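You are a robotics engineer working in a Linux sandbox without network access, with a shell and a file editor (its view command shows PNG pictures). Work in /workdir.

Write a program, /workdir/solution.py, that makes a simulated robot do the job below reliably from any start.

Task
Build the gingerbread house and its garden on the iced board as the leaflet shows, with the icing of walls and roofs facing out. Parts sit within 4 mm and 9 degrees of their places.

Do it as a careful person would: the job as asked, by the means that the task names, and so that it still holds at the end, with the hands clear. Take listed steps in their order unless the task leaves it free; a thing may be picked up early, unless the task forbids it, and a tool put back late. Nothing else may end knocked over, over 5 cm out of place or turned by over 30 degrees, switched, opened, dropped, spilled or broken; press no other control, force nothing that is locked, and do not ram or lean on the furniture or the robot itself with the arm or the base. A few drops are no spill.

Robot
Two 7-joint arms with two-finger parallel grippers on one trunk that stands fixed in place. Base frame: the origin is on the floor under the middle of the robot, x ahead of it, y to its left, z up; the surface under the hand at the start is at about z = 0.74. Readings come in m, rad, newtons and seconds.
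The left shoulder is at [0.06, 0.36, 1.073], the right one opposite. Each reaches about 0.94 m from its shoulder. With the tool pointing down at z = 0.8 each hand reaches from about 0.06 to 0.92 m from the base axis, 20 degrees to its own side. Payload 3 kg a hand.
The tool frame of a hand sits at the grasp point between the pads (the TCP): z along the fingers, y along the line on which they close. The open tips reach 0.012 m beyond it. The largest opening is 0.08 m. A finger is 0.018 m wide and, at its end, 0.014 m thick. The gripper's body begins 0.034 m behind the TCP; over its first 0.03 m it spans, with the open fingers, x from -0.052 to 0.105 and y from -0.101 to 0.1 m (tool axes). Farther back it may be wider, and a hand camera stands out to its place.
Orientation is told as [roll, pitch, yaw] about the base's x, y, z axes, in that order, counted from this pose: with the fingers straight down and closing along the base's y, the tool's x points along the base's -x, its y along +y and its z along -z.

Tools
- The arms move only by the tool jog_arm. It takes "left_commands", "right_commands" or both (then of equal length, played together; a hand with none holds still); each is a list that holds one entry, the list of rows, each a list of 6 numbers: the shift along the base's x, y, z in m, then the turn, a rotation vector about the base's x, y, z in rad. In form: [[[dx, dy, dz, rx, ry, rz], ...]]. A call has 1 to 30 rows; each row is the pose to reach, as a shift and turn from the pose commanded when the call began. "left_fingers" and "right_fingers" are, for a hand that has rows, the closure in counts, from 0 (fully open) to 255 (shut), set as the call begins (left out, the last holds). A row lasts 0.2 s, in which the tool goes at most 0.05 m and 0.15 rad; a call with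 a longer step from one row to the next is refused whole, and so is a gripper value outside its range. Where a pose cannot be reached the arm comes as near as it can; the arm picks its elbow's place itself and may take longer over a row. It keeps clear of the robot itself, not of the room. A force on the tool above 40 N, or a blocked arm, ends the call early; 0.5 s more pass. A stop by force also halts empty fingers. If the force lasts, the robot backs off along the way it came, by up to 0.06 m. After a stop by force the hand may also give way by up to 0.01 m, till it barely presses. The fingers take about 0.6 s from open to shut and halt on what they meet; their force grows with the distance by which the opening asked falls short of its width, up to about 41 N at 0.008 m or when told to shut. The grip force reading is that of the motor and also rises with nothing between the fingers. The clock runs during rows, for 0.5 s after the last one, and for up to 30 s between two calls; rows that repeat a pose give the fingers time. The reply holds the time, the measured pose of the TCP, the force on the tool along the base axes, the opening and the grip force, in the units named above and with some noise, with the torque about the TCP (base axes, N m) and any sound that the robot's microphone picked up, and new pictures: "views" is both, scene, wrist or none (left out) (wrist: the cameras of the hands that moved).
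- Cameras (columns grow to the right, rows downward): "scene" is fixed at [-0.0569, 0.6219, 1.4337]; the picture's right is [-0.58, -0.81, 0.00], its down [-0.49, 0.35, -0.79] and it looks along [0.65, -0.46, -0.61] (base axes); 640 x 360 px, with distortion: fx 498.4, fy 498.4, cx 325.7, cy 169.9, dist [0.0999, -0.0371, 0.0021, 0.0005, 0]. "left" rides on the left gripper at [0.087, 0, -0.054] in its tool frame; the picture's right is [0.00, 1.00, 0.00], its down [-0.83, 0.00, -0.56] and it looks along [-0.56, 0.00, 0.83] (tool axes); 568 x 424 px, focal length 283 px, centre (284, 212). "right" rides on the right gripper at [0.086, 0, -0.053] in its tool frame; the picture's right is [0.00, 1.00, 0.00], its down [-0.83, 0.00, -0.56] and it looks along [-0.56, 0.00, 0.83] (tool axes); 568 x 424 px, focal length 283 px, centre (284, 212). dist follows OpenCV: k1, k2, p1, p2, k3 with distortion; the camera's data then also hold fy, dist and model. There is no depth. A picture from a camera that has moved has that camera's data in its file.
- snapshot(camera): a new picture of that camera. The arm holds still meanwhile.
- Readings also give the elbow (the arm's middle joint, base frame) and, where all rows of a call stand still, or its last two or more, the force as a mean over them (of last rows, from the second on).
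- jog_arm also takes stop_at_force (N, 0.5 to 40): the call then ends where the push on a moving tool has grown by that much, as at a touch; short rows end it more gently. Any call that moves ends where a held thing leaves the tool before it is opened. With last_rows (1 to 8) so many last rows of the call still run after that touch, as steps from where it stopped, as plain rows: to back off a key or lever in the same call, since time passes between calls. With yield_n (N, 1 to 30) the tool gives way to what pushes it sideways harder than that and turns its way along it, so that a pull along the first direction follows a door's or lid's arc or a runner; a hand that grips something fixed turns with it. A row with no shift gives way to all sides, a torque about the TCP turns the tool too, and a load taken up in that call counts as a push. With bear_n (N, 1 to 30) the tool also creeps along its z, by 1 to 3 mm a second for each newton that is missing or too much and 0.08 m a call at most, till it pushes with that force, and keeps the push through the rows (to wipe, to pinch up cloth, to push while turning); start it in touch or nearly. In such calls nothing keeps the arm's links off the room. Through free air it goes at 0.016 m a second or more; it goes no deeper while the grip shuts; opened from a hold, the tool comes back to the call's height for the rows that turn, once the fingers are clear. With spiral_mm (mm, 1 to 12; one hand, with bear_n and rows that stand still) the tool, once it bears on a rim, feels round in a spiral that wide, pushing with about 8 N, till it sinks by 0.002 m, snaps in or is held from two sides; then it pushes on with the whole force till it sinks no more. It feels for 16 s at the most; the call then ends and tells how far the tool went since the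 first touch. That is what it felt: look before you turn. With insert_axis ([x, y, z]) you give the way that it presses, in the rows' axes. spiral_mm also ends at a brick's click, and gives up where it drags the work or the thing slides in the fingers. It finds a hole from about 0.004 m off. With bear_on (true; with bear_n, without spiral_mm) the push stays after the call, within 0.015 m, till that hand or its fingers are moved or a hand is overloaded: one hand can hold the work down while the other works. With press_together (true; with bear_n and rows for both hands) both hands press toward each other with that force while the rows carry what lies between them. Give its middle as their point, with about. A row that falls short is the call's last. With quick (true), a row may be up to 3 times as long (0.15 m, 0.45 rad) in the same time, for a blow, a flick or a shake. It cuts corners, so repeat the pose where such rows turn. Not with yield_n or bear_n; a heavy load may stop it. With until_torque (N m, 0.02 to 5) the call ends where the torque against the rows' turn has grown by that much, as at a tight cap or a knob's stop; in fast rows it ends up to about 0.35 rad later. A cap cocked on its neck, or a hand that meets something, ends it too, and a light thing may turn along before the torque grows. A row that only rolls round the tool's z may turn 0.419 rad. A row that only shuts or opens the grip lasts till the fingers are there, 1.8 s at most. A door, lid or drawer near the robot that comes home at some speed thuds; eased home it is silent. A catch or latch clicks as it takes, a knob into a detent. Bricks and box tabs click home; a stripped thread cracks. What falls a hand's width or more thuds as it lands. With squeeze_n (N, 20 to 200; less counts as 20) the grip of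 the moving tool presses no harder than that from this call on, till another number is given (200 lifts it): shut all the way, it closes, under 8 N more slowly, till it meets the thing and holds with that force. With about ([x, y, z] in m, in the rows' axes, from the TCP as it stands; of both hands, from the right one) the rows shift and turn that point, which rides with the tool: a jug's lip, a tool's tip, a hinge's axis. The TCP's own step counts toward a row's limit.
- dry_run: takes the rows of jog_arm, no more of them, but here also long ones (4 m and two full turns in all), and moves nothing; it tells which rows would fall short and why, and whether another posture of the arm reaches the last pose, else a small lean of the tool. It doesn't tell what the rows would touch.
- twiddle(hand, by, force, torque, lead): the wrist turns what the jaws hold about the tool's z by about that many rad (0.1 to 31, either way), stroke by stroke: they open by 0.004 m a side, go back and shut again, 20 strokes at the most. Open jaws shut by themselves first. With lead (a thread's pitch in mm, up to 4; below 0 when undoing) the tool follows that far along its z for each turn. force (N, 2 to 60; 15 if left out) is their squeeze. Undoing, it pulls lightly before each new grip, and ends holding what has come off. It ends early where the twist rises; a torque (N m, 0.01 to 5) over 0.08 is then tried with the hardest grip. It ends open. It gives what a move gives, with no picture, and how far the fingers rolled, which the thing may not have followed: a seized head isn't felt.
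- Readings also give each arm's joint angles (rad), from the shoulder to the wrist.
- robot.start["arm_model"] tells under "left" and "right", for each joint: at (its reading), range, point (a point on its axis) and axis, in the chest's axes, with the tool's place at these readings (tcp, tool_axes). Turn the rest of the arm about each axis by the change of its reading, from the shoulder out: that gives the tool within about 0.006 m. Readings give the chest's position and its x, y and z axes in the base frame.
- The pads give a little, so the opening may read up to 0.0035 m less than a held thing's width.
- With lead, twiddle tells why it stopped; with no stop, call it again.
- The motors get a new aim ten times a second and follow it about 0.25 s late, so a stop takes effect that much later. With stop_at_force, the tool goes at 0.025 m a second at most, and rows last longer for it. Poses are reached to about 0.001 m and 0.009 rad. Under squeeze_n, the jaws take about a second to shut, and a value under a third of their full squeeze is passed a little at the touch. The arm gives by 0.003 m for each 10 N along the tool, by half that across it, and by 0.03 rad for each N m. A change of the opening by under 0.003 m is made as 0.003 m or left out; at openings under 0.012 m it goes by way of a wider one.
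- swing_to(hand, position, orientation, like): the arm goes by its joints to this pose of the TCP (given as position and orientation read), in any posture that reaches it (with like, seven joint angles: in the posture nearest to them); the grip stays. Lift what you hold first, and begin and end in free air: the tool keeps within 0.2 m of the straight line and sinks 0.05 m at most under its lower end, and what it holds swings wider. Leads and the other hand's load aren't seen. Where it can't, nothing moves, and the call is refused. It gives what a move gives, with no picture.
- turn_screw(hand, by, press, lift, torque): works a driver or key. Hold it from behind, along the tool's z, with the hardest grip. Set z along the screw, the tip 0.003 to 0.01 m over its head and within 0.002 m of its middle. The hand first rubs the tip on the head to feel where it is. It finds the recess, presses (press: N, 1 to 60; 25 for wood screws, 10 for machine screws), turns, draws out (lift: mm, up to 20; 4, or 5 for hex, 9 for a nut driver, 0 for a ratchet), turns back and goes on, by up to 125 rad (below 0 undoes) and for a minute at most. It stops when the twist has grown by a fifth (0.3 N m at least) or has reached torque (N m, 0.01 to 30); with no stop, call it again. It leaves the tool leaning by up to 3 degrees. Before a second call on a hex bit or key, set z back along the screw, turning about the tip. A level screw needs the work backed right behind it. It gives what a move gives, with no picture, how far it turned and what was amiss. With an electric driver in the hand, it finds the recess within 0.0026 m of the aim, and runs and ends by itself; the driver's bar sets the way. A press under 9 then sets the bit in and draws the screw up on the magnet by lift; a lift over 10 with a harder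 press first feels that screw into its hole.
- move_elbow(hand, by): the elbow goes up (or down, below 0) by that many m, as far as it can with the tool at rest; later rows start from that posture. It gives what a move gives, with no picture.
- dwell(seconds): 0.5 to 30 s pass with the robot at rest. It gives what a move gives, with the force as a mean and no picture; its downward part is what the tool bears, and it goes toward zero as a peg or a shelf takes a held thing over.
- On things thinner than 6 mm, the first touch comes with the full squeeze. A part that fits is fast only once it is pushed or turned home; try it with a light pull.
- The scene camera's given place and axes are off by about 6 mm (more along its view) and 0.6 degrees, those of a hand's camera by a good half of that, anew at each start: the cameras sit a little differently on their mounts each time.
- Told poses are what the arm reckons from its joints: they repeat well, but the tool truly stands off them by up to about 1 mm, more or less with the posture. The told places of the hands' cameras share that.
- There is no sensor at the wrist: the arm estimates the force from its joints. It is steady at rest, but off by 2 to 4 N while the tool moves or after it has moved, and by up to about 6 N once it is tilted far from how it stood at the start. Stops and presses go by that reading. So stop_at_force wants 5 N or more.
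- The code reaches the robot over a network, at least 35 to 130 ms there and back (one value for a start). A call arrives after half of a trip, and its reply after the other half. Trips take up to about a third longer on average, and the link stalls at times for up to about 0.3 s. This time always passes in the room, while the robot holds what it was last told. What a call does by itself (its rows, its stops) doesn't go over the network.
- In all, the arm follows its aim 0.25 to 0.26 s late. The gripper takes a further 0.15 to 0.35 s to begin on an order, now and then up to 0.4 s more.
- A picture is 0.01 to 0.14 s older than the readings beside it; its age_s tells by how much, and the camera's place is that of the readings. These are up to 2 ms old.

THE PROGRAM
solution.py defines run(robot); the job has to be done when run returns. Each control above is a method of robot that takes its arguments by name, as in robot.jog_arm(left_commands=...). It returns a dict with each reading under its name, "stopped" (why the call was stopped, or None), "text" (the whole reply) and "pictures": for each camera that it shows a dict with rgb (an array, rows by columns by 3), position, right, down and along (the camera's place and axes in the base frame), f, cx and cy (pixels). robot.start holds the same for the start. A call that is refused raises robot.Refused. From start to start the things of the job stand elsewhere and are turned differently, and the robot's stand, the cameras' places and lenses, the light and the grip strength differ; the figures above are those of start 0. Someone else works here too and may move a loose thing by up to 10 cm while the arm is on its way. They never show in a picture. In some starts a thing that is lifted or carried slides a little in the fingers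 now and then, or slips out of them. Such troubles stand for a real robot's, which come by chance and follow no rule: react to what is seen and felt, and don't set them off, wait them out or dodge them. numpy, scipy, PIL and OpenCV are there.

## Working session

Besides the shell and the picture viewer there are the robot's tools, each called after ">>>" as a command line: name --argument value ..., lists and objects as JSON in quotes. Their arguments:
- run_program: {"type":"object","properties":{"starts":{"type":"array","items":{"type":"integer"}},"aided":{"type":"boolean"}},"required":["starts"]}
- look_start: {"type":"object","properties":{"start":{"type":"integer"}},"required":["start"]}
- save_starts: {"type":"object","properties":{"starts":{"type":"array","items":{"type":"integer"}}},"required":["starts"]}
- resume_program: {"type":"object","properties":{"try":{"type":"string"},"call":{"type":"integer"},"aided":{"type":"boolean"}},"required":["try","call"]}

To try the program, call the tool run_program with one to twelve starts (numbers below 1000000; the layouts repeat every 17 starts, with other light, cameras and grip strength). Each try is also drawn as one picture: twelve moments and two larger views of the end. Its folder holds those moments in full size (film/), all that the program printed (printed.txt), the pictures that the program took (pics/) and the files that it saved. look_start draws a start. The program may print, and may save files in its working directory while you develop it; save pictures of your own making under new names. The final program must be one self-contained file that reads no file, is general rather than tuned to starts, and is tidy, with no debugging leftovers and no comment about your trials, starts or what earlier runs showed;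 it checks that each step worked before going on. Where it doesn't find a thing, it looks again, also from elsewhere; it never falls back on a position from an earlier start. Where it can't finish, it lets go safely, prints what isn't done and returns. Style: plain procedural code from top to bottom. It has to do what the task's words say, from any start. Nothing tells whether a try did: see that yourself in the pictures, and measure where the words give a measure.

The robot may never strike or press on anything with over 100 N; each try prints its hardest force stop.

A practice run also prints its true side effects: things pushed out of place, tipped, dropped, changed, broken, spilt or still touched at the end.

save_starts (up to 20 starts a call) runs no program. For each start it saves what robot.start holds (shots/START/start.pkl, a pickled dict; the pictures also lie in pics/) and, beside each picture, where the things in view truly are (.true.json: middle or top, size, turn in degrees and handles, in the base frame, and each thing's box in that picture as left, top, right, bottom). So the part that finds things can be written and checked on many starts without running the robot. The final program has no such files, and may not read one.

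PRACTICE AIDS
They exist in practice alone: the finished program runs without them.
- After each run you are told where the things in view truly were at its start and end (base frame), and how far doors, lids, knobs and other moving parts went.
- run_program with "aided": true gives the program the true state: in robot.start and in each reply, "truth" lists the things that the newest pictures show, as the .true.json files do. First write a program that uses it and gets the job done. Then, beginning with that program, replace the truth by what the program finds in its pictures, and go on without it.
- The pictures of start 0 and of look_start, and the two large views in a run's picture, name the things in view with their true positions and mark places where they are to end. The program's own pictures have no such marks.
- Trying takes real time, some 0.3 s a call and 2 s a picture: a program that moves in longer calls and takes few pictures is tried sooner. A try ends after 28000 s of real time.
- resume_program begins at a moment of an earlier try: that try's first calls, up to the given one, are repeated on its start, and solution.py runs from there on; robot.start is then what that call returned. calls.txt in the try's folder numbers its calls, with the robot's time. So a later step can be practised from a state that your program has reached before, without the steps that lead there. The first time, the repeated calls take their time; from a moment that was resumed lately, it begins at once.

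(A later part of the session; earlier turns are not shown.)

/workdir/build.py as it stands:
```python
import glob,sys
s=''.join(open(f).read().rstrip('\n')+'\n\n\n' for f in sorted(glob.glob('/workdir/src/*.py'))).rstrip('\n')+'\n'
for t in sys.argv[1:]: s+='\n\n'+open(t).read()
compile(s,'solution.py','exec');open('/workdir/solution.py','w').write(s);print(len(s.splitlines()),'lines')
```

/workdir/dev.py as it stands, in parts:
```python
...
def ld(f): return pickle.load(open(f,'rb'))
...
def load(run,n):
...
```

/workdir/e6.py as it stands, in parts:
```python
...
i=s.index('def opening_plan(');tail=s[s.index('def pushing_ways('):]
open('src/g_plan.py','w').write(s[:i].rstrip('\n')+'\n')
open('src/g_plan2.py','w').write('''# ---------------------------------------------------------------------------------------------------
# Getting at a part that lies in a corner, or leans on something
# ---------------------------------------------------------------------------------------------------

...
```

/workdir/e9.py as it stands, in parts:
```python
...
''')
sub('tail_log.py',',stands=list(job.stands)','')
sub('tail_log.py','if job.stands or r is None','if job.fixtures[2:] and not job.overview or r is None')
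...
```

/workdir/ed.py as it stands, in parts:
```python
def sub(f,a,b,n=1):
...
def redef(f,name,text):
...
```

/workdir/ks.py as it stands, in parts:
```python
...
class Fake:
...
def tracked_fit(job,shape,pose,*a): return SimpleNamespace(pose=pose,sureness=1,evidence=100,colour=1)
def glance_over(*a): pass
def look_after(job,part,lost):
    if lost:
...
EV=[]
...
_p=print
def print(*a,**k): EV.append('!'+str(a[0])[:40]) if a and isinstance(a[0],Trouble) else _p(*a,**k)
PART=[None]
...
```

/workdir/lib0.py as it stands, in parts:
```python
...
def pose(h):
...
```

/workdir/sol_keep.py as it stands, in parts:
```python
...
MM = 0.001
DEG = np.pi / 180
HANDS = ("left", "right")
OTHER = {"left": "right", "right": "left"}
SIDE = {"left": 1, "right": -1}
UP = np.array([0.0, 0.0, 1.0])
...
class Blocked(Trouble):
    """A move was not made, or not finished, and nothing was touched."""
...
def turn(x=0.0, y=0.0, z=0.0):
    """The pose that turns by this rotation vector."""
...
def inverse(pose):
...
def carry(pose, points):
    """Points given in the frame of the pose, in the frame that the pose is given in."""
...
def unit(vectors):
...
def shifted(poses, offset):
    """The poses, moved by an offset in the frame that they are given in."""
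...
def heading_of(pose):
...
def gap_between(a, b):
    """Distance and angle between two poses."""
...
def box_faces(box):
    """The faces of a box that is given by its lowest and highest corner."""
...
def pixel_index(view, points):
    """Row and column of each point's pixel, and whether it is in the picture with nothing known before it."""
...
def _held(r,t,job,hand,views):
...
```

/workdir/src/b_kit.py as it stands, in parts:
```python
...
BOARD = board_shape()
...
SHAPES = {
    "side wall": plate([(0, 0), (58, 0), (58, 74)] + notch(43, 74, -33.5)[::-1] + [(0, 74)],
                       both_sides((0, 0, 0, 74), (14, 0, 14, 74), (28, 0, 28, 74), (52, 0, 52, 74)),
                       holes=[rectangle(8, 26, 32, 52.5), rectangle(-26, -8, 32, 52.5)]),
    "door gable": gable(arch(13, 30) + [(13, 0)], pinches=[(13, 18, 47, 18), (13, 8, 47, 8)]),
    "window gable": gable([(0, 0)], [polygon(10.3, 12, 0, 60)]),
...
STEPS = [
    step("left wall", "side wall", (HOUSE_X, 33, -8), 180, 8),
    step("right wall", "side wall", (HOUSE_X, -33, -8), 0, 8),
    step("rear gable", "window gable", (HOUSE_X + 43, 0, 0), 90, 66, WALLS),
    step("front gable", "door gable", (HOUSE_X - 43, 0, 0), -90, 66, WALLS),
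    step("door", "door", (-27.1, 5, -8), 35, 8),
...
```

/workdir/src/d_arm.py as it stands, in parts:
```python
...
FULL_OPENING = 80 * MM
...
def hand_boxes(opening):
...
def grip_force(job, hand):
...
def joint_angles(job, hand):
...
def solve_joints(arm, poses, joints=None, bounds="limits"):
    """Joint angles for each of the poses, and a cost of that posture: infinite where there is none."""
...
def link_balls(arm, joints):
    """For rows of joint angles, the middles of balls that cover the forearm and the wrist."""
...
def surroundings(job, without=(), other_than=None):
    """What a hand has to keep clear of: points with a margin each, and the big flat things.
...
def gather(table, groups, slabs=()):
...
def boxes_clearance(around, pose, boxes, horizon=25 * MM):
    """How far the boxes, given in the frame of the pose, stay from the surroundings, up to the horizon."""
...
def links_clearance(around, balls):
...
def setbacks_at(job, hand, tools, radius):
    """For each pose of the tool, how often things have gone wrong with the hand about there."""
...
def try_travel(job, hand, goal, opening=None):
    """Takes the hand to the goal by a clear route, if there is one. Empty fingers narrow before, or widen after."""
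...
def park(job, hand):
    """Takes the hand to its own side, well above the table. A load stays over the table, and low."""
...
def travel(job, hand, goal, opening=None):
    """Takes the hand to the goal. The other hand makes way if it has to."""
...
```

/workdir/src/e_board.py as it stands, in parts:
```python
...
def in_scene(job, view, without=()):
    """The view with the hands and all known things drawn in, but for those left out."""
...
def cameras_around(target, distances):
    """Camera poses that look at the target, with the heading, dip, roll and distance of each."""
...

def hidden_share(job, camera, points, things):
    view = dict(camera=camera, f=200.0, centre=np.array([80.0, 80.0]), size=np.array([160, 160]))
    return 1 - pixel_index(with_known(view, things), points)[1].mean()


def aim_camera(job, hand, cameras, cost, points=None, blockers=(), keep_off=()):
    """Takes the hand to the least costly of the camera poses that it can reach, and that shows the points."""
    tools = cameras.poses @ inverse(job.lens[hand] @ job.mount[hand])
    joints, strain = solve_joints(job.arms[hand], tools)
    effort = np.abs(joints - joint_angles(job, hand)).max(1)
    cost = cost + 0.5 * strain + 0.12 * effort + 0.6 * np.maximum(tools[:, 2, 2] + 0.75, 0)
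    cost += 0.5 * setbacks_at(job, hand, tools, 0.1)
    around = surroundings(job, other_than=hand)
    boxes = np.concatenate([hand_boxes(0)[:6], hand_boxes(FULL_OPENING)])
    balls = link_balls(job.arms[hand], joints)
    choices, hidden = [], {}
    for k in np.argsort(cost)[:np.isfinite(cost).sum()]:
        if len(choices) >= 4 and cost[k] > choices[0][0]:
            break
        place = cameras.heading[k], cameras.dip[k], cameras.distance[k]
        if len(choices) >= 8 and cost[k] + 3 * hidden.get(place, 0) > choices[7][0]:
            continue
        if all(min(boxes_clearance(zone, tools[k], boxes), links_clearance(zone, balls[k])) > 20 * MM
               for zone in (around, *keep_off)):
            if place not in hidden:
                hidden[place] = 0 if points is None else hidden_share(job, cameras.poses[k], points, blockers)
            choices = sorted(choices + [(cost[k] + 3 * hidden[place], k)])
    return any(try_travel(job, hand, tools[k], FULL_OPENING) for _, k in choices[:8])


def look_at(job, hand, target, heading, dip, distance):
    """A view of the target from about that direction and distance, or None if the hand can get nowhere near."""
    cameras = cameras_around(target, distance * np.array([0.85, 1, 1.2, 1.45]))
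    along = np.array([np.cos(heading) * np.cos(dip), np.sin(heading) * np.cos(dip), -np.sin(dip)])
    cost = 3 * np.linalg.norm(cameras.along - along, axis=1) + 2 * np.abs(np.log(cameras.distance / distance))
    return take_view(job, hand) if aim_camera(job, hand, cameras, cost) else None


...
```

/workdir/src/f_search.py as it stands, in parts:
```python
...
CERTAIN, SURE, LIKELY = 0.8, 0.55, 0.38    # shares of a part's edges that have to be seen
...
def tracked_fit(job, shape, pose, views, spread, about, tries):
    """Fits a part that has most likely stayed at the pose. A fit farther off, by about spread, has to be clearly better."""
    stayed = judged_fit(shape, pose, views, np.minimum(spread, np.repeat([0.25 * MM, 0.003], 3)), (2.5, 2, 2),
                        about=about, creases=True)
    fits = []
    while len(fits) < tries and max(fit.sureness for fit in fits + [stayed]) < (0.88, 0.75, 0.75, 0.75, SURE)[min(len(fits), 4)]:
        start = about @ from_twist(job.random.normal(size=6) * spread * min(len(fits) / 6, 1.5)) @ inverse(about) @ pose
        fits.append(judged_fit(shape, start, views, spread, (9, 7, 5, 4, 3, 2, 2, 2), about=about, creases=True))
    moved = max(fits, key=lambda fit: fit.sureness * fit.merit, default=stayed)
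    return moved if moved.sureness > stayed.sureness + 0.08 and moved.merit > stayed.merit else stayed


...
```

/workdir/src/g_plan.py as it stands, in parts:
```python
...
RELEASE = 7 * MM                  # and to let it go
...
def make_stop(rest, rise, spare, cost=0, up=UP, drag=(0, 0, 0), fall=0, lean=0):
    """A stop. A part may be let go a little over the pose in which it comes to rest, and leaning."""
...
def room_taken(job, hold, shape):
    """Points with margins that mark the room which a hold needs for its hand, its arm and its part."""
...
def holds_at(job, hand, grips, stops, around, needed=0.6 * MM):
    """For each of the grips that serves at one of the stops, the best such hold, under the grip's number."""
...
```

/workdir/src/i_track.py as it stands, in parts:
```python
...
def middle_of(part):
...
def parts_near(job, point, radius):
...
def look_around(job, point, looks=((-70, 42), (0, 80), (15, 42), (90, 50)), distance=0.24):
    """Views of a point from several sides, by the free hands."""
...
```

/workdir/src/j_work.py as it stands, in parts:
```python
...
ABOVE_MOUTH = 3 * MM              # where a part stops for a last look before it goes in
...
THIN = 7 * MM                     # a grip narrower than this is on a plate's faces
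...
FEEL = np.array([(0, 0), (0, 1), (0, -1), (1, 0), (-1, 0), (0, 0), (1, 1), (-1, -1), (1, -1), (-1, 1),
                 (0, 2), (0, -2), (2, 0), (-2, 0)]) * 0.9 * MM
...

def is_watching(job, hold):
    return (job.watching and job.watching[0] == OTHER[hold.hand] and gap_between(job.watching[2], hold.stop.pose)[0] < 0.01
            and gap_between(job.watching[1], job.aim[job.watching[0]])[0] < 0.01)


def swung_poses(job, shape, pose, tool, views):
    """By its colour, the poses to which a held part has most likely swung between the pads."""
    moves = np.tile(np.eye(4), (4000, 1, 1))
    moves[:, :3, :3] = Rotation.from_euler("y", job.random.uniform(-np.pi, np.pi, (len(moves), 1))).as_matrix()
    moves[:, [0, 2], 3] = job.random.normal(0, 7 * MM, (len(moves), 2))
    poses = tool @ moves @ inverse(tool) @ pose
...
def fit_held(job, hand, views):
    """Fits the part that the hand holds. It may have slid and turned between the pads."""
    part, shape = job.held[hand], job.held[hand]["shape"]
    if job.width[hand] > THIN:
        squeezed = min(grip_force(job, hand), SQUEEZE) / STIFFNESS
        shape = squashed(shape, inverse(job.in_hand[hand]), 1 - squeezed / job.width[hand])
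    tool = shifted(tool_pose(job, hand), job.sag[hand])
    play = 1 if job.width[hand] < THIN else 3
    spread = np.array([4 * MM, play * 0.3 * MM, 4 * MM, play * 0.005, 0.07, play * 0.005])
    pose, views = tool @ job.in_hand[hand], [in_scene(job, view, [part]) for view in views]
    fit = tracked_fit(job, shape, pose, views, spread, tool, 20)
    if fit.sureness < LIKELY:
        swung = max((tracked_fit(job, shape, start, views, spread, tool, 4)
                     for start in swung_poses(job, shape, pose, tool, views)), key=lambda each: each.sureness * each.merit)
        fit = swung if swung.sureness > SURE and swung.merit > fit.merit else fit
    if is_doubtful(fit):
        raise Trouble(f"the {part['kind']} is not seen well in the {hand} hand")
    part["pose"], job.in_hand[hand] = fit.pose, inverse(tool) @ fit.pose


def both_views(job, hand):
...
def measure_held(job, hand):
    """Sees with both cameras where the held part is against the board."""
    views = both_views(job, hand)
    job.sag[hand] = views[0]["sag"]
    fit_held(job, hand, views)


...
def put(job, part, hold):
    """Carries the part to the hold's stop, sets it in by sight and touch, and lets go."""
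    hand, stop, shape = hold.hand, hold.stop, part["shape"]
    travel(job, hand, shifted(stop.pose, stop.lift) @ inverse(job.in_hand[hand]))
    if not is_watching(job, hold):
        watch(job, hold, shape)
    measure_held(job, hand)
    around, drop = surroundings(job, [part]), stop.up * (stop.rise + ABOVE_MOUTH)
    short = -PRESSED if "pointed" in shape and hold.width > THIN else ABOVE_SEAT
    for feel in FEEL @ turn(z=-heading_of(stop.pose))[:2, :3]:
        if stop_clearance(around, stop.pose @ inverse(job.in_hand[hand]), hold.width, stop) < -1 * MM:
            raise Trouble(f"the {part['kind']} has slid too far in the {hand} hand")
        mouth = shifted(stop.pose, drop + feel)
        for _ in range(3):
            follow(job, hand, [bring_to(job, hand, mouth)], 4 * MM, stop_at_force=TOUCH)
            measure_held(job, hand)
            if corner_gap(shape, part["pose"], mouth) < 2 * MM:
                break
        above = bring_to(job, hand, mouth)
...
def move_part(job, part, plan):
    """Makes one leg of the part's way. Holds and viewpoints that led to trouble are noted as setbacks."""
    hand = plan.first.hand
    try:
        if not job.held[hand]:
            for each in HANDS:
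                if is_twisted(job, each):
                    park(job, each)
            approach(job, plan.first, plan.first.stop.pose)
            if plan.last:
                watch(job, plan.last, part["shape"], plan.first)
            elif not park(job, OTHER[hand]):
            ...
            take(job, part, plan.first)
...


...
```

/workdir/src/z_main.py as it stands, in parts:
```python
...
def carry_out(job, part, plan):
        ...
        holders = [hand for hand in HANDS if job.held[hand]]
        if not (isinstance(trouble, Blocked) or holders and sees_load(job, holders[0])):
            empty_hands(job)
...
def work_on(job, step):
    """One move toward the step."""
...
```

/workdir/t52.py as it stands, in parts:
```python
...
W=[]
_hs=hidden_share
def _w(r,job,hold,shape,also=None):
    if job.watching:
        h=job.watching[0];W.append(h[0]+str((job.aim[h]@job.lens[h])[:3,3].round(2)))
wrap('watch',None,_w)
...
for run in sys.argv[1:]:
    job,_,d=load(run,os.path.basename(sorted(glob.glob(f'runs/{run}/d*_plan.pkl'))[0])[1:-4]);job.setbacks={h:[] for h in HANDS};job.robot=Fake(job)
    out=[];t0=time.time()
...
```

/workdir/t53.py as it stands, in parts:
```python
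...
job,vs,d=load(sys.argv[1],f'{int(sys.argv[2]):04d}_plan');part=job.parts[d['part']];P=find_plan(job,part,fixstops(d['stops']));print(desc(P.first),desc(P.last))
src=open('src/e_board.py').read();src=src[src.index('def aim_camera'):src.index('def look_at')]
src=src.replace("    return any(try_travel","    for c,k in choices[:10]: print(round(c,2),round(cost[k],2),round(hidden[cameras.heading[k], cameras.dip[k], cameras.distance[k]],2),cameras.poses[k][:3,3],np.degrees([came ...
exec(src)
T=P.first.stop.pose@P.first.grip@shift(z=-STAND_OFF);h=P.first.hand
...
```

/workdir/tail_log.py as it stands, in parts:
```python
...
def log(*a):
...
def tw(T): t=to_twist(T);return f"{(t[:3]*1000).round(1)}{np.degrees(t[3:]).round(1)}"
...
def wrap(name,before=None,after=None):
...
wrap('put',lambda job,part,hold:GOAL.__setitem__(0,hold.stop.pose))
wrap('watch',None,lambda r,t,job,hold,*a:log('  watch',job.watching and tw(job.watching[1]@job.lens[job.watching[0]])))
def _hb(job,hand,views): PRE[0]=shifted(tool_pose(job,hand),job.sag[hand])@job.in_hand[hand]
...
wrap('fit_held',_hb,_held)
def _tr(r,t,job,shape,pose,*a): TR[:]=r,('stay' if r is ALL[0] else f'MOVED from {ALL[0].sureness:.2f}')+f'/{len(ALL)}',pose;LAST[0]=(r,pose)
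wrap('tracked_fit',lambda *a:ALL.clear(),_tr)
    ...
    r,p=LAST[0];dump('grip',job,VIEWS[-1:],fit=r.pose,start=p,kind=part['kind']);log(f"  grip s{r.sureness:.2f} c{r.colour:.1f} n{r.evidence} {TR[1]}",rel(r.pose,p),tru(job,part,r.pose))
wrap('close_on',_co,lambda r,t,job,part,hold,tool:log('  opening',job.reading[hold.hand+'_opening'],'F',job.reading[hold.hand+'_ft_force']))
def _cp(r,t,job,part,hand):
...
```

```bash
cd /workdir && export OMP_NUM_THREADS=1 OPENBLAS_NUM_THREADS=1; sed -i 's/^exec(src)/import dev;exec(src,dev.__dict__)/' t53.py; python t53.py 020_start125 196
```

```text
l w6 p[13  0 38] z[-0.01 -0.71 -0.71] c1.5 g5.4 s0.0 l w6 p[13  0 38] z[ 0.58  0.41 -0.71] c3.0 g5.2 s1.0
5.01 2.01 1.0 [ 0.876 -0.078  0.972] [135.  30. -40.]
5.38 2.42 0.99 [ 0.896 -0.098  0.912] [135.  20. -40.]
5.44 2.44 1.0 [ 0.843 -0.045  1.036] [135.  42. -40.]
5.65 3.12 0.84 [ 0.643 -0.063  1.093] [90. 55.  0.]
5.77 3.03 0.91 [0.809 0.11  1.027] [165.  55. -40.]
5.99 3.46 0.84 [ 0.643 -0.063  1.093] [90. 55. 40.]
6.06 3.23 0.94 [0.832 0.046 1.093] [150.  55. -40.]
6.95 4.04 0.97 [0.756 0.09  1.139] [150.  70. -40.]
7.13 4.13 1.0 [0.551 0.063 1.139] [45. 70. 40.]
7.15 4.15 1.0 [0.769 0.121 1.139] [165.  70. -40.]
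20 19
1.475524663925171
```

```bash
cd /workdir && export OMP_NUM_THREADS=1 OPENBLAS_NUM_THREADS=1; for r in runs/01[4-9]_* runs/020_*; do [ -f $r/log.txt ] && awk -v r=$r '/STEP/{s=($0~/STEP door/)} s&&/held/{if($0~/yaw35|yaw-145|yaw3[34678]|yaw-14[3467]/){match($0,/s[0-9.]+ n[0-9]+/);o=o" "substr($0,RSTART,RLENGTH)}} s&&/watch/{w=$4" "$5" "$6" "$7} END{if(o)print substr(r,6),w,o}' $r/log.txt; done | cut -c1-150; ls runs | tr '\n' ' '
```

```text
014_start0 [799.4 -0.3 978.9][ 87.3  s0.68 n58 s0.81 n84 s0.75 n67
014_start22 [ 501.3 -341.1 909.5][  s0.54 n168 s0.74 n163 s0.81 n164 s0.84 n166 s0.79 n161 s0.88 n166 s0.83 n146 s0.74 n110 s0.69 n108 s0.56 n57
014_start36 [ 409.5 -206.4 915.3][  s0.79 n122 s0.92 n92 s0.83 n66 s0.90 n91 s0.83 n41
014_start9 [ 393.2 -400.2 1092.1][107.8  s0.93 n102 s0.79 n102 s0.88 n96
019_start121 [773.8 105.1 945.6][134.4 -63.3  s0.72 n76 s0.71 n86 s0.91 n63 s0.70 n84 s0.89 n66 s0.77 n79 s0.79 n77 s0.84 n52 s0.65 n76 s0.87 n57
019_start124 [ 500.5 -341.3 915.5][  s0.55 n172 s0.65 n88 s0.56 n122 s0.47 n123 s0.50 n109 s0.48 n120 s0.50 n104 s0.49 n120 s0.55 n116 s0.62 n107 s0.5
019_start126 [ 893.4 -94.8 1036.1][  s0.80 n40 s0.89 n40 s0.83 n43
019_start128 [ 693.3 -154.8 912.3][  s0.79 n98 s0.92 n97 s0.80 n103 s0.64 n51 s0.61 n46 s0.72 n52
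019_start134 [ 892.1 -91.7 1039.7][  s0.86 n103 s0.78 n106 s0.79 n100
020_start119 [786.4 -56.9 862.6][106.6 -89.  s0.75 n56 s0.77 n55 s0.75 n55
020_start120 [871. -43.7 942.5][128.5 -82.5  s0.81 n63 s0.79 n85 s0.90 n66
020_start123 [ 719.8 -175.8 887.3][  s0.74 n85 s0.67 n76 s0.85 n68 s0.74 n79 s0.84 n65
020_start125 [873.2 -77.1 975.6][ 103.5  s0.71 n53 s0.84 n52 s0.73 n51 s0.72 n53 s0.64 n42 s0.54 n43 s0.59 n44
020_start127 [787. -57.6 866.5][106.6 -89.2  s0.77 n56 s0.81 n58 s0.77 n56
002_start1 003_start0 004_start0 005_start0 006_start0 006_start17 006_start2 006_start34 006_start5 006_start51 007_start5 008_start0 008_start22 008_start36 008_start44 008_start59 009_start59 010_start0 011_start9 012_start0 012_start14 012_start3 012_start7 013_start22 013_start9 014_start0 014_start14 014_start22 014_start36 014_start9 015_start0 015_start17 015_start34 015_start9 016_start26 016_start43 016_start9 017_start43 017_start60 017_start77 017_start94 018_start102 018_start104 018_start105 018_start107 018_start109 018_start111 018_start112 018_start115 018_start116 018_start117 019_start121 019_start122 019_start124 019_start126 019_start128 019_start134 020_start119 020_start120 020_start123 020_start125 020_start127 020_start129 021_start125 022_start129 
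```

```bash
cd /workdir && for r in 019_start121 019_start124 019_start128 020_start123 020_start120 020_start119; do echo $r; awk '/STEP/{s=($0~/STEP door/)} s' runs/$r/log.txt | grep -v "STEP\|watch\|opening" | sed -E 's/\[ +/[/g; s/ +\]/]/g; s/  +/ /g; s/stopped in row ([0-9]+) \([a-z]+ hand\): the force on the tool/r\1/; s/-0\. /0 /g; s/ yaw(-?[0-9]+)\.0/ y\1/; s/^\[([0-9]+) [0-9]+s\]/\1/' | awk '/PLAN/{b=""} {b=b"\n"$0} END{print b}' | cut -c1-140 | head -18; done
```

```text
019_start121

213 PLAN door 2s l w6 p[-6 0 38] z[0.07 -0.87 -0.49] c2.6 g5.4 s1.1 > l w6 p[-6 0 38] z[0.71 0.5 -0.5] c3.3 g5.2 s0.0 GOAL
225 grip s0.66 c1.0 n94 MOVED from 0.29/5 [-1.2 -0.3 -0.][-0.1 0.4 0.7] TRUE[0.2 0. 0.7] y-90 tilt0
244 held s0.72 n76 MOVED from 0.58/4 ch [1.2 0.6 -3.7][0.3 -0.4 -0.1] goal [1.3 1. 23.9][0.4 -0.6 -0.1] TRUE[-1.3 -0.8 3.8] y35 tilt0
247 held s0.71 n86 stay/5 ch [0 0.2 0.][0. 0 -0.] goal [0.4 -0.2 11.4][0.4 -0.6 -0.1] TRUE[-0.4 -0.6 3.3] y35 tilt0
248 STOP left r7 changed by as much F [-0.5, -0.8, 1.9] at [0.5867, 0.1007, 0.8002]
251 held s0.91 n63 stay/1 ch [0. 0.2 -0.][0. 0 -0.] goal [0.1 -0.3 5.1][0.4 -0.6 -0.1] TRUE[-1.1 -0.4 3.7] y35 tilt0
255 held s0.70 n84 stay/3 ch [0. -0.2 -0.][0. 0. -0.] goal [-1.1 0.9 11.2][0.2 -0.2 -0.1] TRUE[-1.1 -0.7 3.5] y35 tilt1
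256 STOP left r6 changed by as much F [-0.7, 0.0, 0.3] at [0.5865, 0.1023, 0.8]
259 held s0.89 n66 stay/1 ch [0.2 0 -0.][0. 0 0.] goal [-0.5 1. 4.9][0.2 -0.2 -0.1] TRUE[-0.6 0.2 3.8] y35 tilt1
263 held s0.77 n79 MOVED from 0.57/2 ch [-1.4 -0.8 2.9][-0.7 1. 0.] goal [-0.3 -1. 13.9][-0.2 0.4 -0.1] TRUE[0 0. 0.8] y35 tilt0
266 held s0.79 n77 stay/2 ch [0.1 0. 0.1][0. 0. 0.] goal [0.3 -0.3 11.4][-0.2 0.4 -0.1] TRUE[0.3 0.4 0.4] y35 tilt0
269 held s0.84 n52 MOVED from 0.62/2 ch [0.7 0.6 -4.5][0.1 -0.2 0.] goal [1.3 0.2 -3.9][-0.1 0.2 -0.1] TRUE[-0.6 -0.1 4.6] y35 tilt0
273 held s0.65 n76 stay/5 ch [0. -0.2 0.][0. 0. -0.] goal [0.8 0.6 10.9][-0.1 0.2 -0.1] TRUE[-1.1 -0.5 4.8] y35 tilt0
276 held s0.87 n57 stay/2 ch [0 0.3 0.][0 0 0.] goal [0.8 0.7 0.4][-0.1 0.2 -0.1] TRUE[-1.1 -0.6 5.3] y35 tilt0
280 PLACED door s0.76 n121 stay/2 [0.9 0.7 -0.][0. 0 -0.1] TRUE[-1.1 -0.5 0.7] y35 tilt0
019_start124

257 PLAN door 1s l w6 p[-7 0 45] z[0. 0.71 -0.71] c0.9 g8.0 s0.0 > l w6 p[-7 0 45] z[0.58 0.4 -0.71] c1.6 g3.3 s0.0 GOAL
268 grip s0.94 c1.0 n120 stay/1 [0 -0.1 -0.][0 0. 0.] TRUE[-0.1 0.3 0.4] y90 tilt0
284 held s0.55 n172 stay/11 ch [0. -0.1 -0.][0 0 -0.] goal [-0.2 0.2 28.7][-0.1 0.1 0.] TRUE[-0.3 -0.2 -0.2] y35 tilt0
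287 held s0.65 n88 MOVED from 0.40/13 ch [-1.5 -1.4 -10.5][-1. 1.7 0.1] goal [-1.2 -1. 0.7][-1.2 1.8 0.] TRUE[1.1 0.6 11.] y35 tilt0
291 held s0.56 n122 MOVED from 0.26/15 ch [2.6 2.6 10.1][1.6 -1.6 0.1] goal [2.5 2.3 20.9][1.4 -1.5 0.1] TRUE[-2.4 -1.9 0.8] y35 tilt2
295 held s0.47 n123 stay/14 ch [0.2 0. 0.][0. 0 0.] goal [0.5 -0.2 11.2][0 0. 0.1] TRUE[-2. -0.8 0.2] y35 tilt1
296 STOP left r7 changed by as much F [-2.8, -1.3, -1.5] at [0.5858, -0.0017, 0.8073]
299 held s0.50 n109 stay/21 ch [0 0.1 -0.][0 0 0.] goal [0.3 0. 8.][0 0. 0.1] TRUE[-1.7 -1. 0.4] y35 tilt0
303 held s0.48 n120 stay/12 ch [0.1 0. -0.][0 0 0.] goal [-0.7 1.4 10.8][0 0 0.1] TRUE[-1.7 -1.4 0.6] y35 tilt0
304 STOP left r6 changed by as much F [-3.1, -0.3, -1.2] at [0.5852, 0.0002, 0.8071]
307 held s0.50 n104 stay/21 ch [0. -0.1 -0.][0 0 0.] goal [-0.3 0.8 7.7][-0.1 0 0.1] TRUE[-2.2 -0.9 0.7] y35 tilt0
311 held s0.49 n120 stay/21 ch [0. 0.1 0.][0. 0 0.] goal [-0.3 -0.8 11.5][-0.1 -0.1 0.1] TRUE[-2.1 -1.3 -0.1] y35 tilt0
312 STOP left r6 changed by as much F [-2.2, -0.1, -1.2] at [0.5853, -0.0014, 0.8069]
315 held s0.55 n116 MOVED from 0.46/11 ch [-0.4 0.1 0.4][-0.2 0.6 -0.1] goal [-0.4 -0.6 7.8][-0.3 0.6 0.1] TRUE[-2.2 -1.5 0.7] y35 tilt0
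319 held s0.62 n107 MOVED from 0.49/15 ch [0.1 -0.3 1.8][-0.8 0.5 -0.] goal [0.9 0.3 13.1][-1.1 1.1 -0.5] TRUE[-1.7 -1.7 -1.5] y35 tilt0
323 held s0.56 n102 stay/5 ch [0. 0. 0.][0 0 0.] goal [0.9 1. 11.6][0 0.1 -0.5] TRUE[-2.4 -2. -2.2] y35 tilt1
326 held s0.69 n70 MOVED from 0.27/7 ch [-3. -1.7 -2.7][0. 0.1 0.2] goal [-1.8 -1.6 -0.5][0. 0.2 -0.3] TRUE[0.3 0.6 0.9] y35 tilt1
019_start128

304 PLAN door 0s l w6 p[-6 0 38] z[0.41 0.29 -0.87] c1.3 g4.5 s0.0 > l w6 p[-6 0 38] z[0.71 0.5 -0.5] c2.1 g5.0 s0.0 GOAL
313 grip s0.92 c1.0 n124 MOVED from 0.84/2 [-0.4 0.8 -0.1][-0.1 0.2 0.6] TRUE[-2. -0.8 -0.5] y20 tilt90
323 held s0.64 n51 stay/5 ch [0.1 -0.1 -0.][0. 0. 0.] goal [-0.1 0.1 28.8][-0.1 0 -0.1] TRUE[-1.4 0. -0.6] y-145 tilt0
326 held s0.61 n46 stay/5 ch [0.1 -0.3 -0.1][0. 0. -0.] goal [0.2 -0.2 11.6][-0.1 0. -0.2] TRUE[-1.7 0.3 -0.4] y-145 tilt0
329 held s0.72 n52 stay/5 ch [0.2 -0.1 -0.][0. 0. -0.] goal [0.3 -0.2 0.9][-0.1 0. -0.1] TRUE[-1.8 0.3 0.3] y-145 tilt0
333 PLACED door s0.91 n147 MOVED from 0.74/2 [0.5 0.3 0.][0 0. 0.] TRUE[-2. -0.2 0.2] y-145 tilt0
020_start123

188 PLAN door 2s l w6 p[13 0 38] z[0.01 -0.71 -0.71] c1.2 g6.2 s0.0 > l w6 p[13 0 38] z[0.58 0.41 -0.71] c2.7 g5.1 s1.0 GOAL
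200 grip s0.90 c1.0 n121 stay/1 [0.3 -0.1 0.1][0. 0.1 -0.] TRUE[-0.2 0.2 1.] y-90 tilt0
220 held s0.74 n85 stay/2 ch [0.2 0.1 0.][0 0 -0.] goal [-0.3 0.4 27.9][-0.1 0.1 0.3] TRUE[0.6 1. 1.2] y35 tilt0
223 held s0.67 n76 stay/3 ch [0.1 0 0.][0. 0 -0.] goal [0.1 0.2 10.8][-0.1 0.1 0.2] TRUE[1.2 1.2 0.4] y35 tilt0
224 STOP left r6 changed by as much F [-1.3, -1.3, 1.7] at [0.6325, 0.0977, 0.7998]
227 held s0.85 n68 MOVED from 0.70/2 ch [-0.5 -0.5 -0.9][-1.2 1.7 -0.1] goal [-0.1 -0.4 7.][-1.2 1.5 -0.2] TRUE[1. 0.5 2.4] y35 tilt0
232 held s0.74 n79 stay/2 ch [-0.1 0.1 -0.][0 0 -0.] goal [0. -0.9 11.][-0.3 0. -0.3] TRUE[0.3 0.2 1.2] y35 tilt2
235 held s0.84 n65 stay/2 ch [-0.1 0. -0.][0 0 -0.] goal [0.1 -0.8 0.7][-0.4 0. -0.3] TRUE[0.3 1.2 1.4] y35 tilt2
239 PLACED door s0.92 n118 MOVED from 0.66/2 [1.3 -0.1 0.1][0 0.1 -0.9] TRUE[0. 0.6 1.1] y35 tilt0
020_start120

260 PLAN door 2s l w6 p[-6 0 38] z[0. -0.87 -0.5] c0.8 g8.0 s0.0 > l w6 p[-6 0 38] z[0.71 0.5 -0.5] c1.4 g4.5 s0.0 GOAL
271 grip s0.91 c1.0 n124 stay/1 [-0.1 -0.1 0.][0 -0.1 -0.] TRUE[-0.2 0.7 1.3] y-90 tilt0
283 held s0.81 n63 stay/2 ch [-0.3 -0.1 -0.][0 0. 0.] goal [-0.6 -0.6 28.7][-0.2 -0.1 -0.] TRUE[-0.3 0.6 0.7] y35 tilt0
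286 held s0.79 n85 stay/2 ch [-0.1 -0.2 -0.][0 0. -0.] goal [-0.5 -0.1 10.7][-0.2 -0.1 -0.] TRUE[-0.4 1.1 0.7] y35 tilt0
289 held s0.90 n66 MOVED from 0.82/2 ch [-0.4 -0.4 -2.6][-0.8 1.1 -0.] goal [-0.9 -0.4 -1.7][-1. 1. -0.] TRUE[-0.4 1.2 3.2] y35 tilt0
293 PLACED door s0.90 n103 stay/1 [-0.5 0.1 0.][0.1 0. -0.] TRUE[-0.5 1. 1.3] y35 tilt0
020_start119

216 PLAN door 1s l w6 p[-6 0 38] z[0.05 -0.87 -0.49] c2.5 g6.0 s1.1 > l w6 p[-6 0 38] z[0.71 0.5 -0.5] c3.1 g5.2 s0.0 GOAL
228 grip s0.86 c1.0 n94 MOVED from 0.35/2 [-1. -1.1 -0.1][-0.2 0. 1.5] TRUE[0.5 0.9 1.3] y-90 tilt0
246 held s0.75 n56 MOVED from 0.54/4 ch [0. -0.3 2.3][0.5 -0.7 0.1] goal [0. 0 30.4][0.4 -0.7 0.5] TRUE[0.6 0.2 -1.2] y35 tilt0
250 held s0.77 n55 stay/2 ch [-0.1 -0.2 -0.1][0. 0. -0.] goal [0.1 -0.3 11.4][0.2 0. -0.1] TRUE[1.3 0.5 -1.2] y35 tilt1
251 STOP left r7 changed by as much F [-1.5, -0.4, 1.9] at [0.5894, 0.0517, 0.7918]
254 held s0.75 n55 stay/2 ch [-0.3 0.1 -0.][0 0 -0.] goal [0.2 -0.4 2.1][0.2 0 -0.1] TRUE[1.2 0.5 -0.9] y35 tilt1
258 PLACED door s0.78 n115 stay/2 [0 -0.4 2.1][0 0.1 -0.1] TRUE[0.4 0.5 -0.9] y35 tilt0
```

```bash
cd /workdir && export OMP_NUM_THREADS=1 OPENBLAS_NUM_THREADS=1; cat > t54.py <<'E'
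from dev import *
import sys,os,collections
R=collections.defaultdict(list)
for run in sys.argv[1:]:
    for f in sorted(glob.glob(f'runs/{run}/d*_held.pkl')):
        d=ld(f);h=d['hand']
        if d['width'][h]>.007: continue
        d0=d;k=d['parts'][d['held'][h][0]][0]
        job=SimpleNamespace(parts=[dict(kind=k_,shape=SHAPES[k_],pose=T) for k_,T in d['parts']]);job.held={x:job.parts[i[0]] if i else None for x,i in d['held'].items()};job.fixtures=[dict(shape=BOARD,pose=d['board'])]
        v=in_scene(job,d['views'][1],[job.held[h]]);hid=1-pixel_index(v,carry(d['start'],SHAPES[k]['skin']))[1].mean()
        mv=np.linalg.norm(carry(d['fit'],SHAPES[k]['middle'])-carry(d['start'],SHAPES[k]['middle']))*1e3
        R[k].append((hid,mv))
for k,r in R.items():
    r=np.array(r);print(k,len(r),'hidden pct',np.percentile(r[:,0],[10,50,75,90,100]).round(2),'moves>2mm at hidden',[f'{a:.2f}:{b:.0f}' for a,b in r if b>2][:30])
E
python t54.py 019_start121 019_start122 019_start124 019_start126 019_start128 019_start134 020_start119 020_start123 020_start125 020_start127 014_start22 014_start36
```

```text
side wall 76 hidden pct [0.12 0.25 0.32 0.46 0.61] moves>2mm at hidden []
window gable 81 hidden pct [0.12 0.5  1.   1.   1.  ] moves>2mm at hidden ['1.00:5', '1.00:2', '1.00:2', '1.00:3', '1.00:5', '0.07:6']
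door gable 36 hidden pct [0.13 0.15 0.35 0.48 0.54] moves>2mm at hidden []
door 79 hidden pct [0.39 0.76 1.   1.   1.  ] moves>2mm at hidden ['0.99:4', '0.76:3', '0.79:5', '0.58:11', '0.43:10', '0.92:4', '1.00:2', '1.00:2', '1.00:6', '0.59:3']
ridge 37 hidden pct [0.09 0.11 0.69 0.75 0.79] moves>2mm at hidden ['0.09:2', '0.11:2']
tall fir foot 40 hidden pct [0.27 0.29 0.36 0.38 0.4 ] moves>2mm at hidden []
short fir foot 46 hidden pct [0.32 0.33 0.37 0.46 0.47] moves>2mm at hidden ['0.32:14', '0.25:4']
fence 58 hidden pct [0.26 0.4  0.6  0.72 1.  ] moves>2mm at hidden ['0.31:2', '0.37:3', '0.33:5']
tall fir tip 6 hidden pct [0.11 0.18 0.25 0.25 0.25] moves>2mm at hidden []
```

```bash
cd /workdir && export OMP_NUM_THREADS=1 OPENBLAS_NUM_THREADS=1; cat > e12.py <<'E'
from ed import *
redef('e','aim_camera','''
def viewpoints(job, hand, cameras, cost, points=None, blockers=(), keep_off=()):
    """The least costly camera poses that the hand has room for: its tool's pose, and what share of the points is hidden."""
    tools = cameras.poses @ inverse(job.lens[hand] @ job.mount[hand])
    joints, strain = solve_joints(job.arms[hand], tools)
    effort = np.abs(joints - joint_angles(job, hand)).max(1)
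    cost = cost + 0.5 * strain + 0.12 * effort + 0.6 * np.maximum(tools[:, 2, 2] + 0.75, 0)
    cost += 0.5 * setbacks_at(job, hand, tools, 0.1)
    around = surroundings(job, other_than=hand)
    boxes = np.concatenate([hand_boxes(0)[:6], hand_boxes(FULL_OPENING)])
    balls = link_balls(job.arms[hand], joints)
    choices, hidden = [], {}
    for k in np.argsort(cost)[:np.isfinite(cost).sum()]:
        if len(choices) >= 4 and cost[k] > choices[0].cost:
            break
        place = cameras.heading[k], cameras.dip[k], cameras.distance[k]
        if len(choices) >= 8 and cost[k] + 3 * hidden.get(place, 0) > choices[7].cost:
            continue
        if all(min(boxes_clearance(zone, tools[k], boxes), links_clearance(zone, balls[k])) > 20 * MM
               for zone in (around, *keep_off)):
            if place not in hidden:
                hidden[place] = 0 if points is None else hidden_share(job, cameras.poses[k], points, blockers)
            choices.append(SimpleNamespace(tool=tools[k], hidden=hidden[place], cost=cost[k] + 3 * hidden[place]))
            choices.sort(key=lambda choice: choice.cost)
    return choices[:8]


def aim_camera(job, hand, choices):
    return any(try_travel(job, hand, choice.tool, FULL_OPENING) for choice in choices)
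''')
sub('e','aim_camera(job, hand, cameras, cost) else','aim_camera(job, hand, viewpoints(job, hand, cameras, cost)) else')
sub('e','def hidden_share(job, camera,','def hidden_share(camera,');sub('e','hidden_share(job, cameras','hidden_share(cameras')
redef('j','watch','''
def viewpoints_on(job, hold, shape, keep_off):
    """The free hand's viewpoints on the hold's stop, from another side than the camera of the hand that works there."""
    hand, stop = OTHER[hold.hand], hold.stop
    tool = stop.pose @ hold.grip
    target = carry(stop.pose, shape["middle"]) + stop.up * stop.rise / 2
    cameras = cameras_around(target, np.array([0.19, 0.24, 0.3, 0.38]))
    own = unit(target - (tool @ job.lens[hold.hand])[:3, 3])
    cost = 1.5 * (cameras.along @ own) ** 2 + 1.5 * np.abs(np.log(cameras.distance / 0.19)) + 0.1 * np.abs(cameras.roll)
    cost += np.abs(cameras.dip - 35 * DEG) + shape["plate"] * (1 - np.abs(cameras.along @ stop.pose[:3, 1]))
    wrist = link_balls(job.arms[hold.hand], hold.joints[None])[0, -1]
    cost += 4 * np.maximum(SIDE[hand] * (wrist[1] - cameras.poses[:, 1, 3]), 0)
    points = carry(shifted(stop.pose, stop.up * (stop.rise + ABOVE_MOUTH)), shape["skin"][::7])
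    points = np.vstack([points, points - stop.up * stop.rise])
    blockers = [(thing["shape"]["faces"], thing["pose"]) for thing in parts_near(job, target, 0.2)]
    blockers.append(([face for box in hand_boxes(hold.width) for face in box_faces(box)], shifted(tool, stop.up * stop.rise)))
    return viewpoints(job, hand, cameras, cost, points, blockers, [*keep_off, gather(job.table, room_taken(job, hold, shape))])


def watch(job, part, hold, also=()):
    """Aims the free hand's camera at the hold's stop. If a plate would be hidden there, it aims at a place above it."""
    hand, shape = OTHER[hold.hand], part["shape"]
    keep_off = [gather(job.table, room_taken(job, each, shape)) for each in also]
    choices, shown = viewpoints_on(job, hold, shape, keep_off), None
    keep_off.append(gather(job.table, room_taken(job, hold, shape)))
    for height in (0.05, 0.09, 0.13) if hold.width < THIN else ():
        if choices and choices[0].hidden < 0.6:
            break
        above = make_stop(shifted(hold.stop.pose, height * UP), 0, RELEASE)
        for higher in holds_at(job, hold.hand, [hold], [above], surroundings(job, [part]), 3 * MM).values():
            others = viewpoints_on(job, higher, shape, keep_off)
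            if others and (not choices or others[0].hidden < choices[0].hidden - 0.15):
                choices, shown = others, above.pose
    job.watching = aim_camera(job, hand, choices) and SimpleNamespace(hand=hand, aim=job.aim[hand], pose=hold.stop.pose,
                                                                     shown=shown)
    if not (job.watching or park(job, hand)):
        raise Blocked(f"the {hand} hand cannot make way")
''')
redef('j','is_watching','''
def is_watching(job, hold):
    now = job.watching
    return (now and now.hand == OTHER[hold.hand] and gap_between(now.pose, hold.stop.pose)[0] < 0.01
            and gap_between(now.aim, job.aim[now.hand])[0] < 0.01)


def is_hidden(part, view):
    return pixel_index(view, carry(part["pose"], part["shape"]["skin"]))[1].mean() < 0.3
''')
sub('j','''    """Fits the part that the hand holds. It may have slid and turned between the pads."""''',
'''    """Fits the part that the hand holds. It may have slid and turned between the pads.

    The hand's own camera sees a plate edge on. That view alone can't tell how far it has slid."""''')
sub('j','''    fit = tracked_fit(job, shape, pose, views, spread, tool, 20)
    if fit.sureness < LIKELY:''','''    blind = job.width[hand] < THIN and is_hidden(part, views[1])
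    fit = tracked_fit(job, shape, pose, views, spread, tool, 0 if blind else 20)
    if fit.sureness < LIKELY and not blind:''')
redef('j','sees_load','''
def measure_at(job, part, hold):
    """Measures the held part over the hold's stop. If it is hidden there, it is first held up to the watching hand."""
    hand, hover = hold.hand, shifted(hold.stop.pose, hold.stop.lift)
    if not is_watching(job, hold):
        watch(job, part, hold)
    shown = job.watching.shown if job.watching else None
    if shown is not None and try_travel(job, hand, shown @ inverse(job.in_hand[hand])):
        measure_held(job, hand)
        travel(job, hand, hover @ inverse(job.in_hand[hand]))
    measure_held(job, hand)


def sees_load(job, hand):
    """Looks at the held part, wherever the hand is. Gives whether it was seen."""
    part = job.held[hand]
    try:
        measure_at(job, part, SimpleNamespace(hand=hand, grip=inverse(job.in_hand[hand]), width=job.width[hand], cost=0,
                                              joints=joint_angles(job, hand), stop=make_stop(part["pose"], 0, RELEASE)))
    except Trouble as trouble:
        print(trouble)
        return False
    return True
''')
sub('j','''    if not is_watching(job, hold):
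        watch(job, hold, shape)
    measure_held(job, hand)
    around,''','''    measure_at(job, part, hold)
    around,''')
sub('j','''    for feel in FEEL @ turn(z=-heading_of(stop.pose))[:2, :3]:
''','''    for count, feel in enumerate(FEEL @ turn(z=-heading_of(stop.pose))[:2, :3]):
        if count % 5 == 2:
            measure_at(job, part, hold)
''')
sub('j','watch(job, plan.last, part["shape"], plan.first)','watch(job, part, plan.last, [plan.first])')
sub('j','''    views = both_views(job, hand)
    fit = tracked_fit(job, part["shape"], part["pose"], [in''','''    views = both_views(job, hand)
    if part["shape"]["plate"] and is_hidden(part, in_scene(job, views[1], [part])):
        views = look_around(job, middle_of(part), ((-60, 40), (0, 50))) or views
    fit = tracked_fit(job, part["shape"], part["pose"], [in''')
sub('f','''    return moved if moved.sureness > stayed.sureness + 0.08 and moved.merit > stayed.merit else stayed''',
'''    more = moved.merit > stayed.merit and moved.sureness * moved.evidence > stayed.sureness * stayed.evidence
    return moved if more and moved.sureness > stayed.sureness + 0.08 else stayed''')
sub('tail_log.py',"log('  watch',job.watching and tw(job.watching[1]@job.lens[job.watching[0]]))","log('  watch',f'{t:.0f}s',job.watching and (tw(job.watching.aim@job.lens[job.watching.hand]),job.watching.shown is not None and round(job.watching.shown[2,3]-job.watching.pose[2,3],2)))")
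sub('tail_log.py',"'F',job.reading[hold.hand+'_ft_force']))","f'w{hold.width*1e3:.1f}',grip_force(job,hold.hand),'F',job.reading[hold.hand+'_ft_force']))")
sub('tail_log.py',"r is ALL[0] else","r is ALL[0] else")
sub('t52.py',"""def _w(r,job,hold,shape,also=None):
    if job.watching:
        h=job.watching[0];W.append(h[0]+str((job.aim[h]@job.lens[h])[:3,3].round(2)))""","""CH=[0]
wrap('aim_camera',lambda job,hand,c:CH.__setitem__(0,c))
def _w(r,job,*a):
    if job.watching:
        w=job.watching;h=w.hand;c=min(CH[0],key=lambda c:gap_between(c.tool,w.aim)[0]);W.append(h[0]+str((job.aim[h]@job.lens[h])[:3,3].round(2))+f' hid{c.hidden:.2f}'+(f' up{w.shown[2,3]-w.pose[2,3]:.2f}' if w.shown is not None else ''))
        if c.hidden>.6 or w.shown is not None: EV.append(f'hid{c.hidden:.1f}'+(f'up{(w.shown[2,3]-w.pose[2,3])*100:.0f}' if w.shown is not None else ''))
    else: EV.append('NOWATCH')""")
sub('ks.py',"def glance_over(*a): pass","def glance_over(*a): pass\ndef is_hidden(*a): return False")
E
python e12.py && python build.py && python lint.py; (SHOW="door" python t52.py 020_start125 020_start129 019_start134 > o1 2>&1 &  SHOW="door" python t52.py 020_start119 019_start124 014_start9 > o2 2>&1; wait); cat o1 o2
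```

```text
2776 lines
unused globals {'run'}
long [915, 983, 1384, 1410, 1433, 1858, 1930, 1967, 2021, 2045, 2092, 2119, 2288, 2289]
   door l w6 p[ 7  0 45] z[-0.01 -0.71 -0.71] c1.1 g8.0 s0.0 > l w6 p[ 7  0 45] z[ 0.58  0.41 -0.71] c3.0 g2.8 s1.0 r[ 0.87 -0.08  0.98] hid1.00 4s
020_start125 l6(g5) r6(g7) l6(g8) l6(g8) l6(g3)+hid1.0 l21(g6) l21(g8)+hid0.6 l6(g4) l27(g8) l6(g8) r6(g8) l37(g8) r32(g6) r17(g5)+hid0.6 r17(g3) l17(g6) r17(g4) l6(g7)+hid1.0up13 r6(g8) 106s
   door r w6 p[-1  0 29] z[-0.    0.26 -0.97] c0.3 g8.0 s0.0 > r w6 p[-1  0 29] z[ 0.   -0.26 -0.97] c0.3 g8.0 s0.0 l[ 0.38 -0.11  0.87] hid0.63 l w6 p[-13   0  38] z[ 0.   -0.71 -0.71] c1.3 g8.0 s0.0 > l w6 p[-13   0  38] z[ 0.58  0.41 -0.71] c1.7 g5.6 s0.0 r[ 0.78 -0.23  1.06] hid0.34 up0.09 22s
020_start129 l6(g8) r6(g8) r6(g8) l6(g8) r6>rest(g8)+hid0.6+l6(g6)+hid0.3up9 l21(g7) l21(g8)+hid0.7 r6(g4) l23(g7) l6(g8) r6(g8) l37(g8) r32(g6) l17(g4) l17(g4)+hid0.6 l17(g5) r17(g4) r6(g7) r6(g6) 112s
   door l w6 p[13  0 38] z[ 0.06 -0.71 -0.7 ] c2.4 g8.0 s0.6 > l w6 p[13  0 38] z[ 0.58  0.41 -0.71] c3.8 g5.6 s1.0 r[ 0.88 -0.08  1.02] hid0.34 up0.09 6s
019_start134 l6(g5) r6(g5) r6>rest(g8)+l6(g8) l6(g8) l6(g6)+hid0.3up9 l21(g8) r21(g8) l6(g4) l27(g4) l6(g8) r6(g8) l37(g8) r32(g6) l17(g2)+hid1.0 r17(g3)+hid0.7 l17(g5) r17(g6) l6(g6) r6(g7) 86s
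   door l w6 p[-6  0 38] z[ 0.05 -0.87 -0.49] c2.6 g6.0 s1.1 > l w6 p[-6  0 38] z[ 0.71  0.5  -0.5 ] c3.2 g4.9 s0.0 r[0.79 0.   0.99] hid0.40 up0.09 5s
020_start119 l6(g8) r6(g5) r6(g8) l6(g8) l6(g5)+hid0.4up9 l21(g6) l21(g8) l6(g4) l23(g4) l6(g8) r6(g8) l37(g8) r32(g1) l17(g4)+hid0.9 r17(g3) r17(g6) l17(g4) r6(g8) r6(g8) 106s
   door r w6 p[-1  0 29] z[-0.   -0.26 -0.97] c0.3 g8.0 s0.0 > r w6 p[-1  0 29] z[ 0.   -0.26 -0.97] c0.3 g8.0 s0.0 l[0.76 0.05 0.88] hid0.59 l w6 p[-13   0  38] z[ 0.   -0.71 -0.71] c1.3 g8.0 s0.0 > l w6 p[-13   0  38] z[ 0.58  0.4  -0.71] c1.7 g5.6 s0.0 r[ 0.83 -0.23  1.06] hid0.34 up0.09 16s
019_start124 l6(g5) r6(g5) r6(g8) l6(g8) r6>rest(g8)+l6(g6)+hid0.3up9 l21(g7) l21(g8) l6(g4) l27(g8) l6(g8) r6(g8) l37(g8) r32(g6) l17(g4)+hid0.9 l17(g4)+hid0.6 l17(g5)+hid0.7 r17(g4) r6(g7) r6(g8) 105s
   door l w6 p[-7  0 45] z[ 0.01 -0.71 -0.71] c1.0 g8.0 s0.0 > l w6 p[-7  0 45] z[ 0.58  0.41 -0.71] c2.0 g2.8 s0.0 r[0.81 0.14 1.14] hid1.00 5s
014_start9 l6(g5) l6(g5) r6>rest(g8)+l6(g8)+NOWATCH l6(g8) l6(g3)+hid1.0 l21(g8) l21(g8)+hid0.8 l6(g4) l26(g6)+hid0.8 l6(g8) r6(g8) l37(g8) r41(g7) r17(g3) l17(g4)+hid0.8 r17(g4) r17(g4) l6(g6)+hid1.0up13 r6(g7) 105s
```

```bash
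cd /workdir && export OMP_NUM_THREADS=1 OPENBLAS_NUM_THREADS=1; cat > t55.py <<'E'
import sys
sys.argv,A=sys.argv[:1],sys.argv[1:]
exec(open('/workdir/t52.py').read())
def setup2(run,name):
    job,_,d=load(run,os.path.basename(sorted(glob.glob(f'runs/{run}/d*_plan.pkl'))[0])[1:-4]);job.setbacks={h:[] for h in HANDS};job.robot=Fake(job)
    for st in STEPS:
        goal=job.board['pose']@st['pose']
        part=min([p for p in job.parts if p['kind']==st['kind'] and 'done' not in p],key=lambda p:np.linalg.norm((p['pose']-goal)[:3,3]-(0,np.sign(st['pose'][1,3]),0)))
        if st['name']==name: PART[0]=part;return job,part,st
        part['pose']=goal;part['done']=1
if A:
  wrap('viewpoints_on',None,lambda r,job,hold,*a:_p('   z',hold.stop.pose[2,3].round(3),*[f"{c.cost:.1f}/{c.hidden:.2f}{(c.tool@job.lens[OTHER[hold.hand]])[:3,3].round(2)}" for c in r[:4]]))
  wrap('try_travel',None,lambda r,job,hand,goal,*a:r or _p('   no route',hand,goal[:3,3]))
  for a in A:
    run,name=a.split(':');job,part,st=setup2(run,name.replace('_',' '));W.clear();work_on(job,st);_p(a,*W)
E
python t55.py 020_start125:door 014_start9:door 020_start125:left_fence 014_start9:left_fence 020_start119:short_fir_tip
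```

```text
   z 0.753 5.0/0.41[0.39 0.4  0.91] 5.1/1.00[ 0.87 -0.08  0.98] 5.2/0.70[0.3  0.07 0.91] 5.4/0.97[ 0.89 -0.1   0.92]
   no route right [0.42  0.314 0.878]
020_start125:door l w6 p[ 7  0 45] z[-0.01 -0.71 -0.71] c1.1 g8.0 s0.0 > l w6 p[ 7  0 45] z[ 0.58  0.41 -0.71] c3.0 g2.8 s1.0 r[ 0.87 -0.08  0.98] hid1.00
   z 0.753 4.4/0.34[0.49 0.41 0.88] 5.4/0.74[0.35 0.11 0.91] 5.5/0.37[0.44 0.46 0.91] 7.1/1.00[0.81 0.14 1.14]
   no route right [0.524 0.314 0.852]
   no route right [0.42  0.175 0.882]
   no route right [0.47  0.368 0.879]
014_start9:door l w6 p[-7  0 45] z[ 0.01 -0.71 -0.71] c1.0 g8.0 s0.0 > l w6 p[-7  0 45] z[ 0.58  0.41 -0.71] c2.0 g2.8 s0.0 r[0.81 0.14 1.14] hid1.00
   z 0.753
   z 0.803
   z 0.843
   z 0.883 6.3/1.00[0.65 0.13 1.26]
020_start125:left_fence l w6 p[ 0  0 28] z[ 0. -0. -1.] c0.2 g8.0 s0.0 > l w6 p[ 0  0 28] z[ 0. -0. -1.] c0.4 g6.5 s0.0 r[0.65 0.13 1.26] hid1.00 up0.13
   z 0.753
   z 0.803
   z 0.843
   z 0.883 6.4/1.00[0.66 0.17 1.26]
014_start9:left_fence l w6 p[ 0  0 28] z[ 0.  0. -1.] c0.2 g8.0 s0.0 > l w6 p[ 0  0 28] z[ 0.  0. -1.] c0.3 g6.5 s0.0 r[0.66 0.17 1.26] hid1.00 up0.13
   z 0.761 3.2/0.22[0.55 0.13 1.02] 3.2/0.19[0.77 0.14 1.02] 3.2/0.30[0.48 0.12 0.97] 3.3/0.22[0.55 0.13 1.02]
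020_start119:short_fir_tip r w41 p[ 0  1 31] z[-0.36 -0.   -0.93] c2.4 g8.0 s1.1 > r w41 p[ 0  1 31] z[ 0.    0.5  -0.87] c3.6 g6.6 s1.0 l[0.55 0.13 1.02] hid0.22
```

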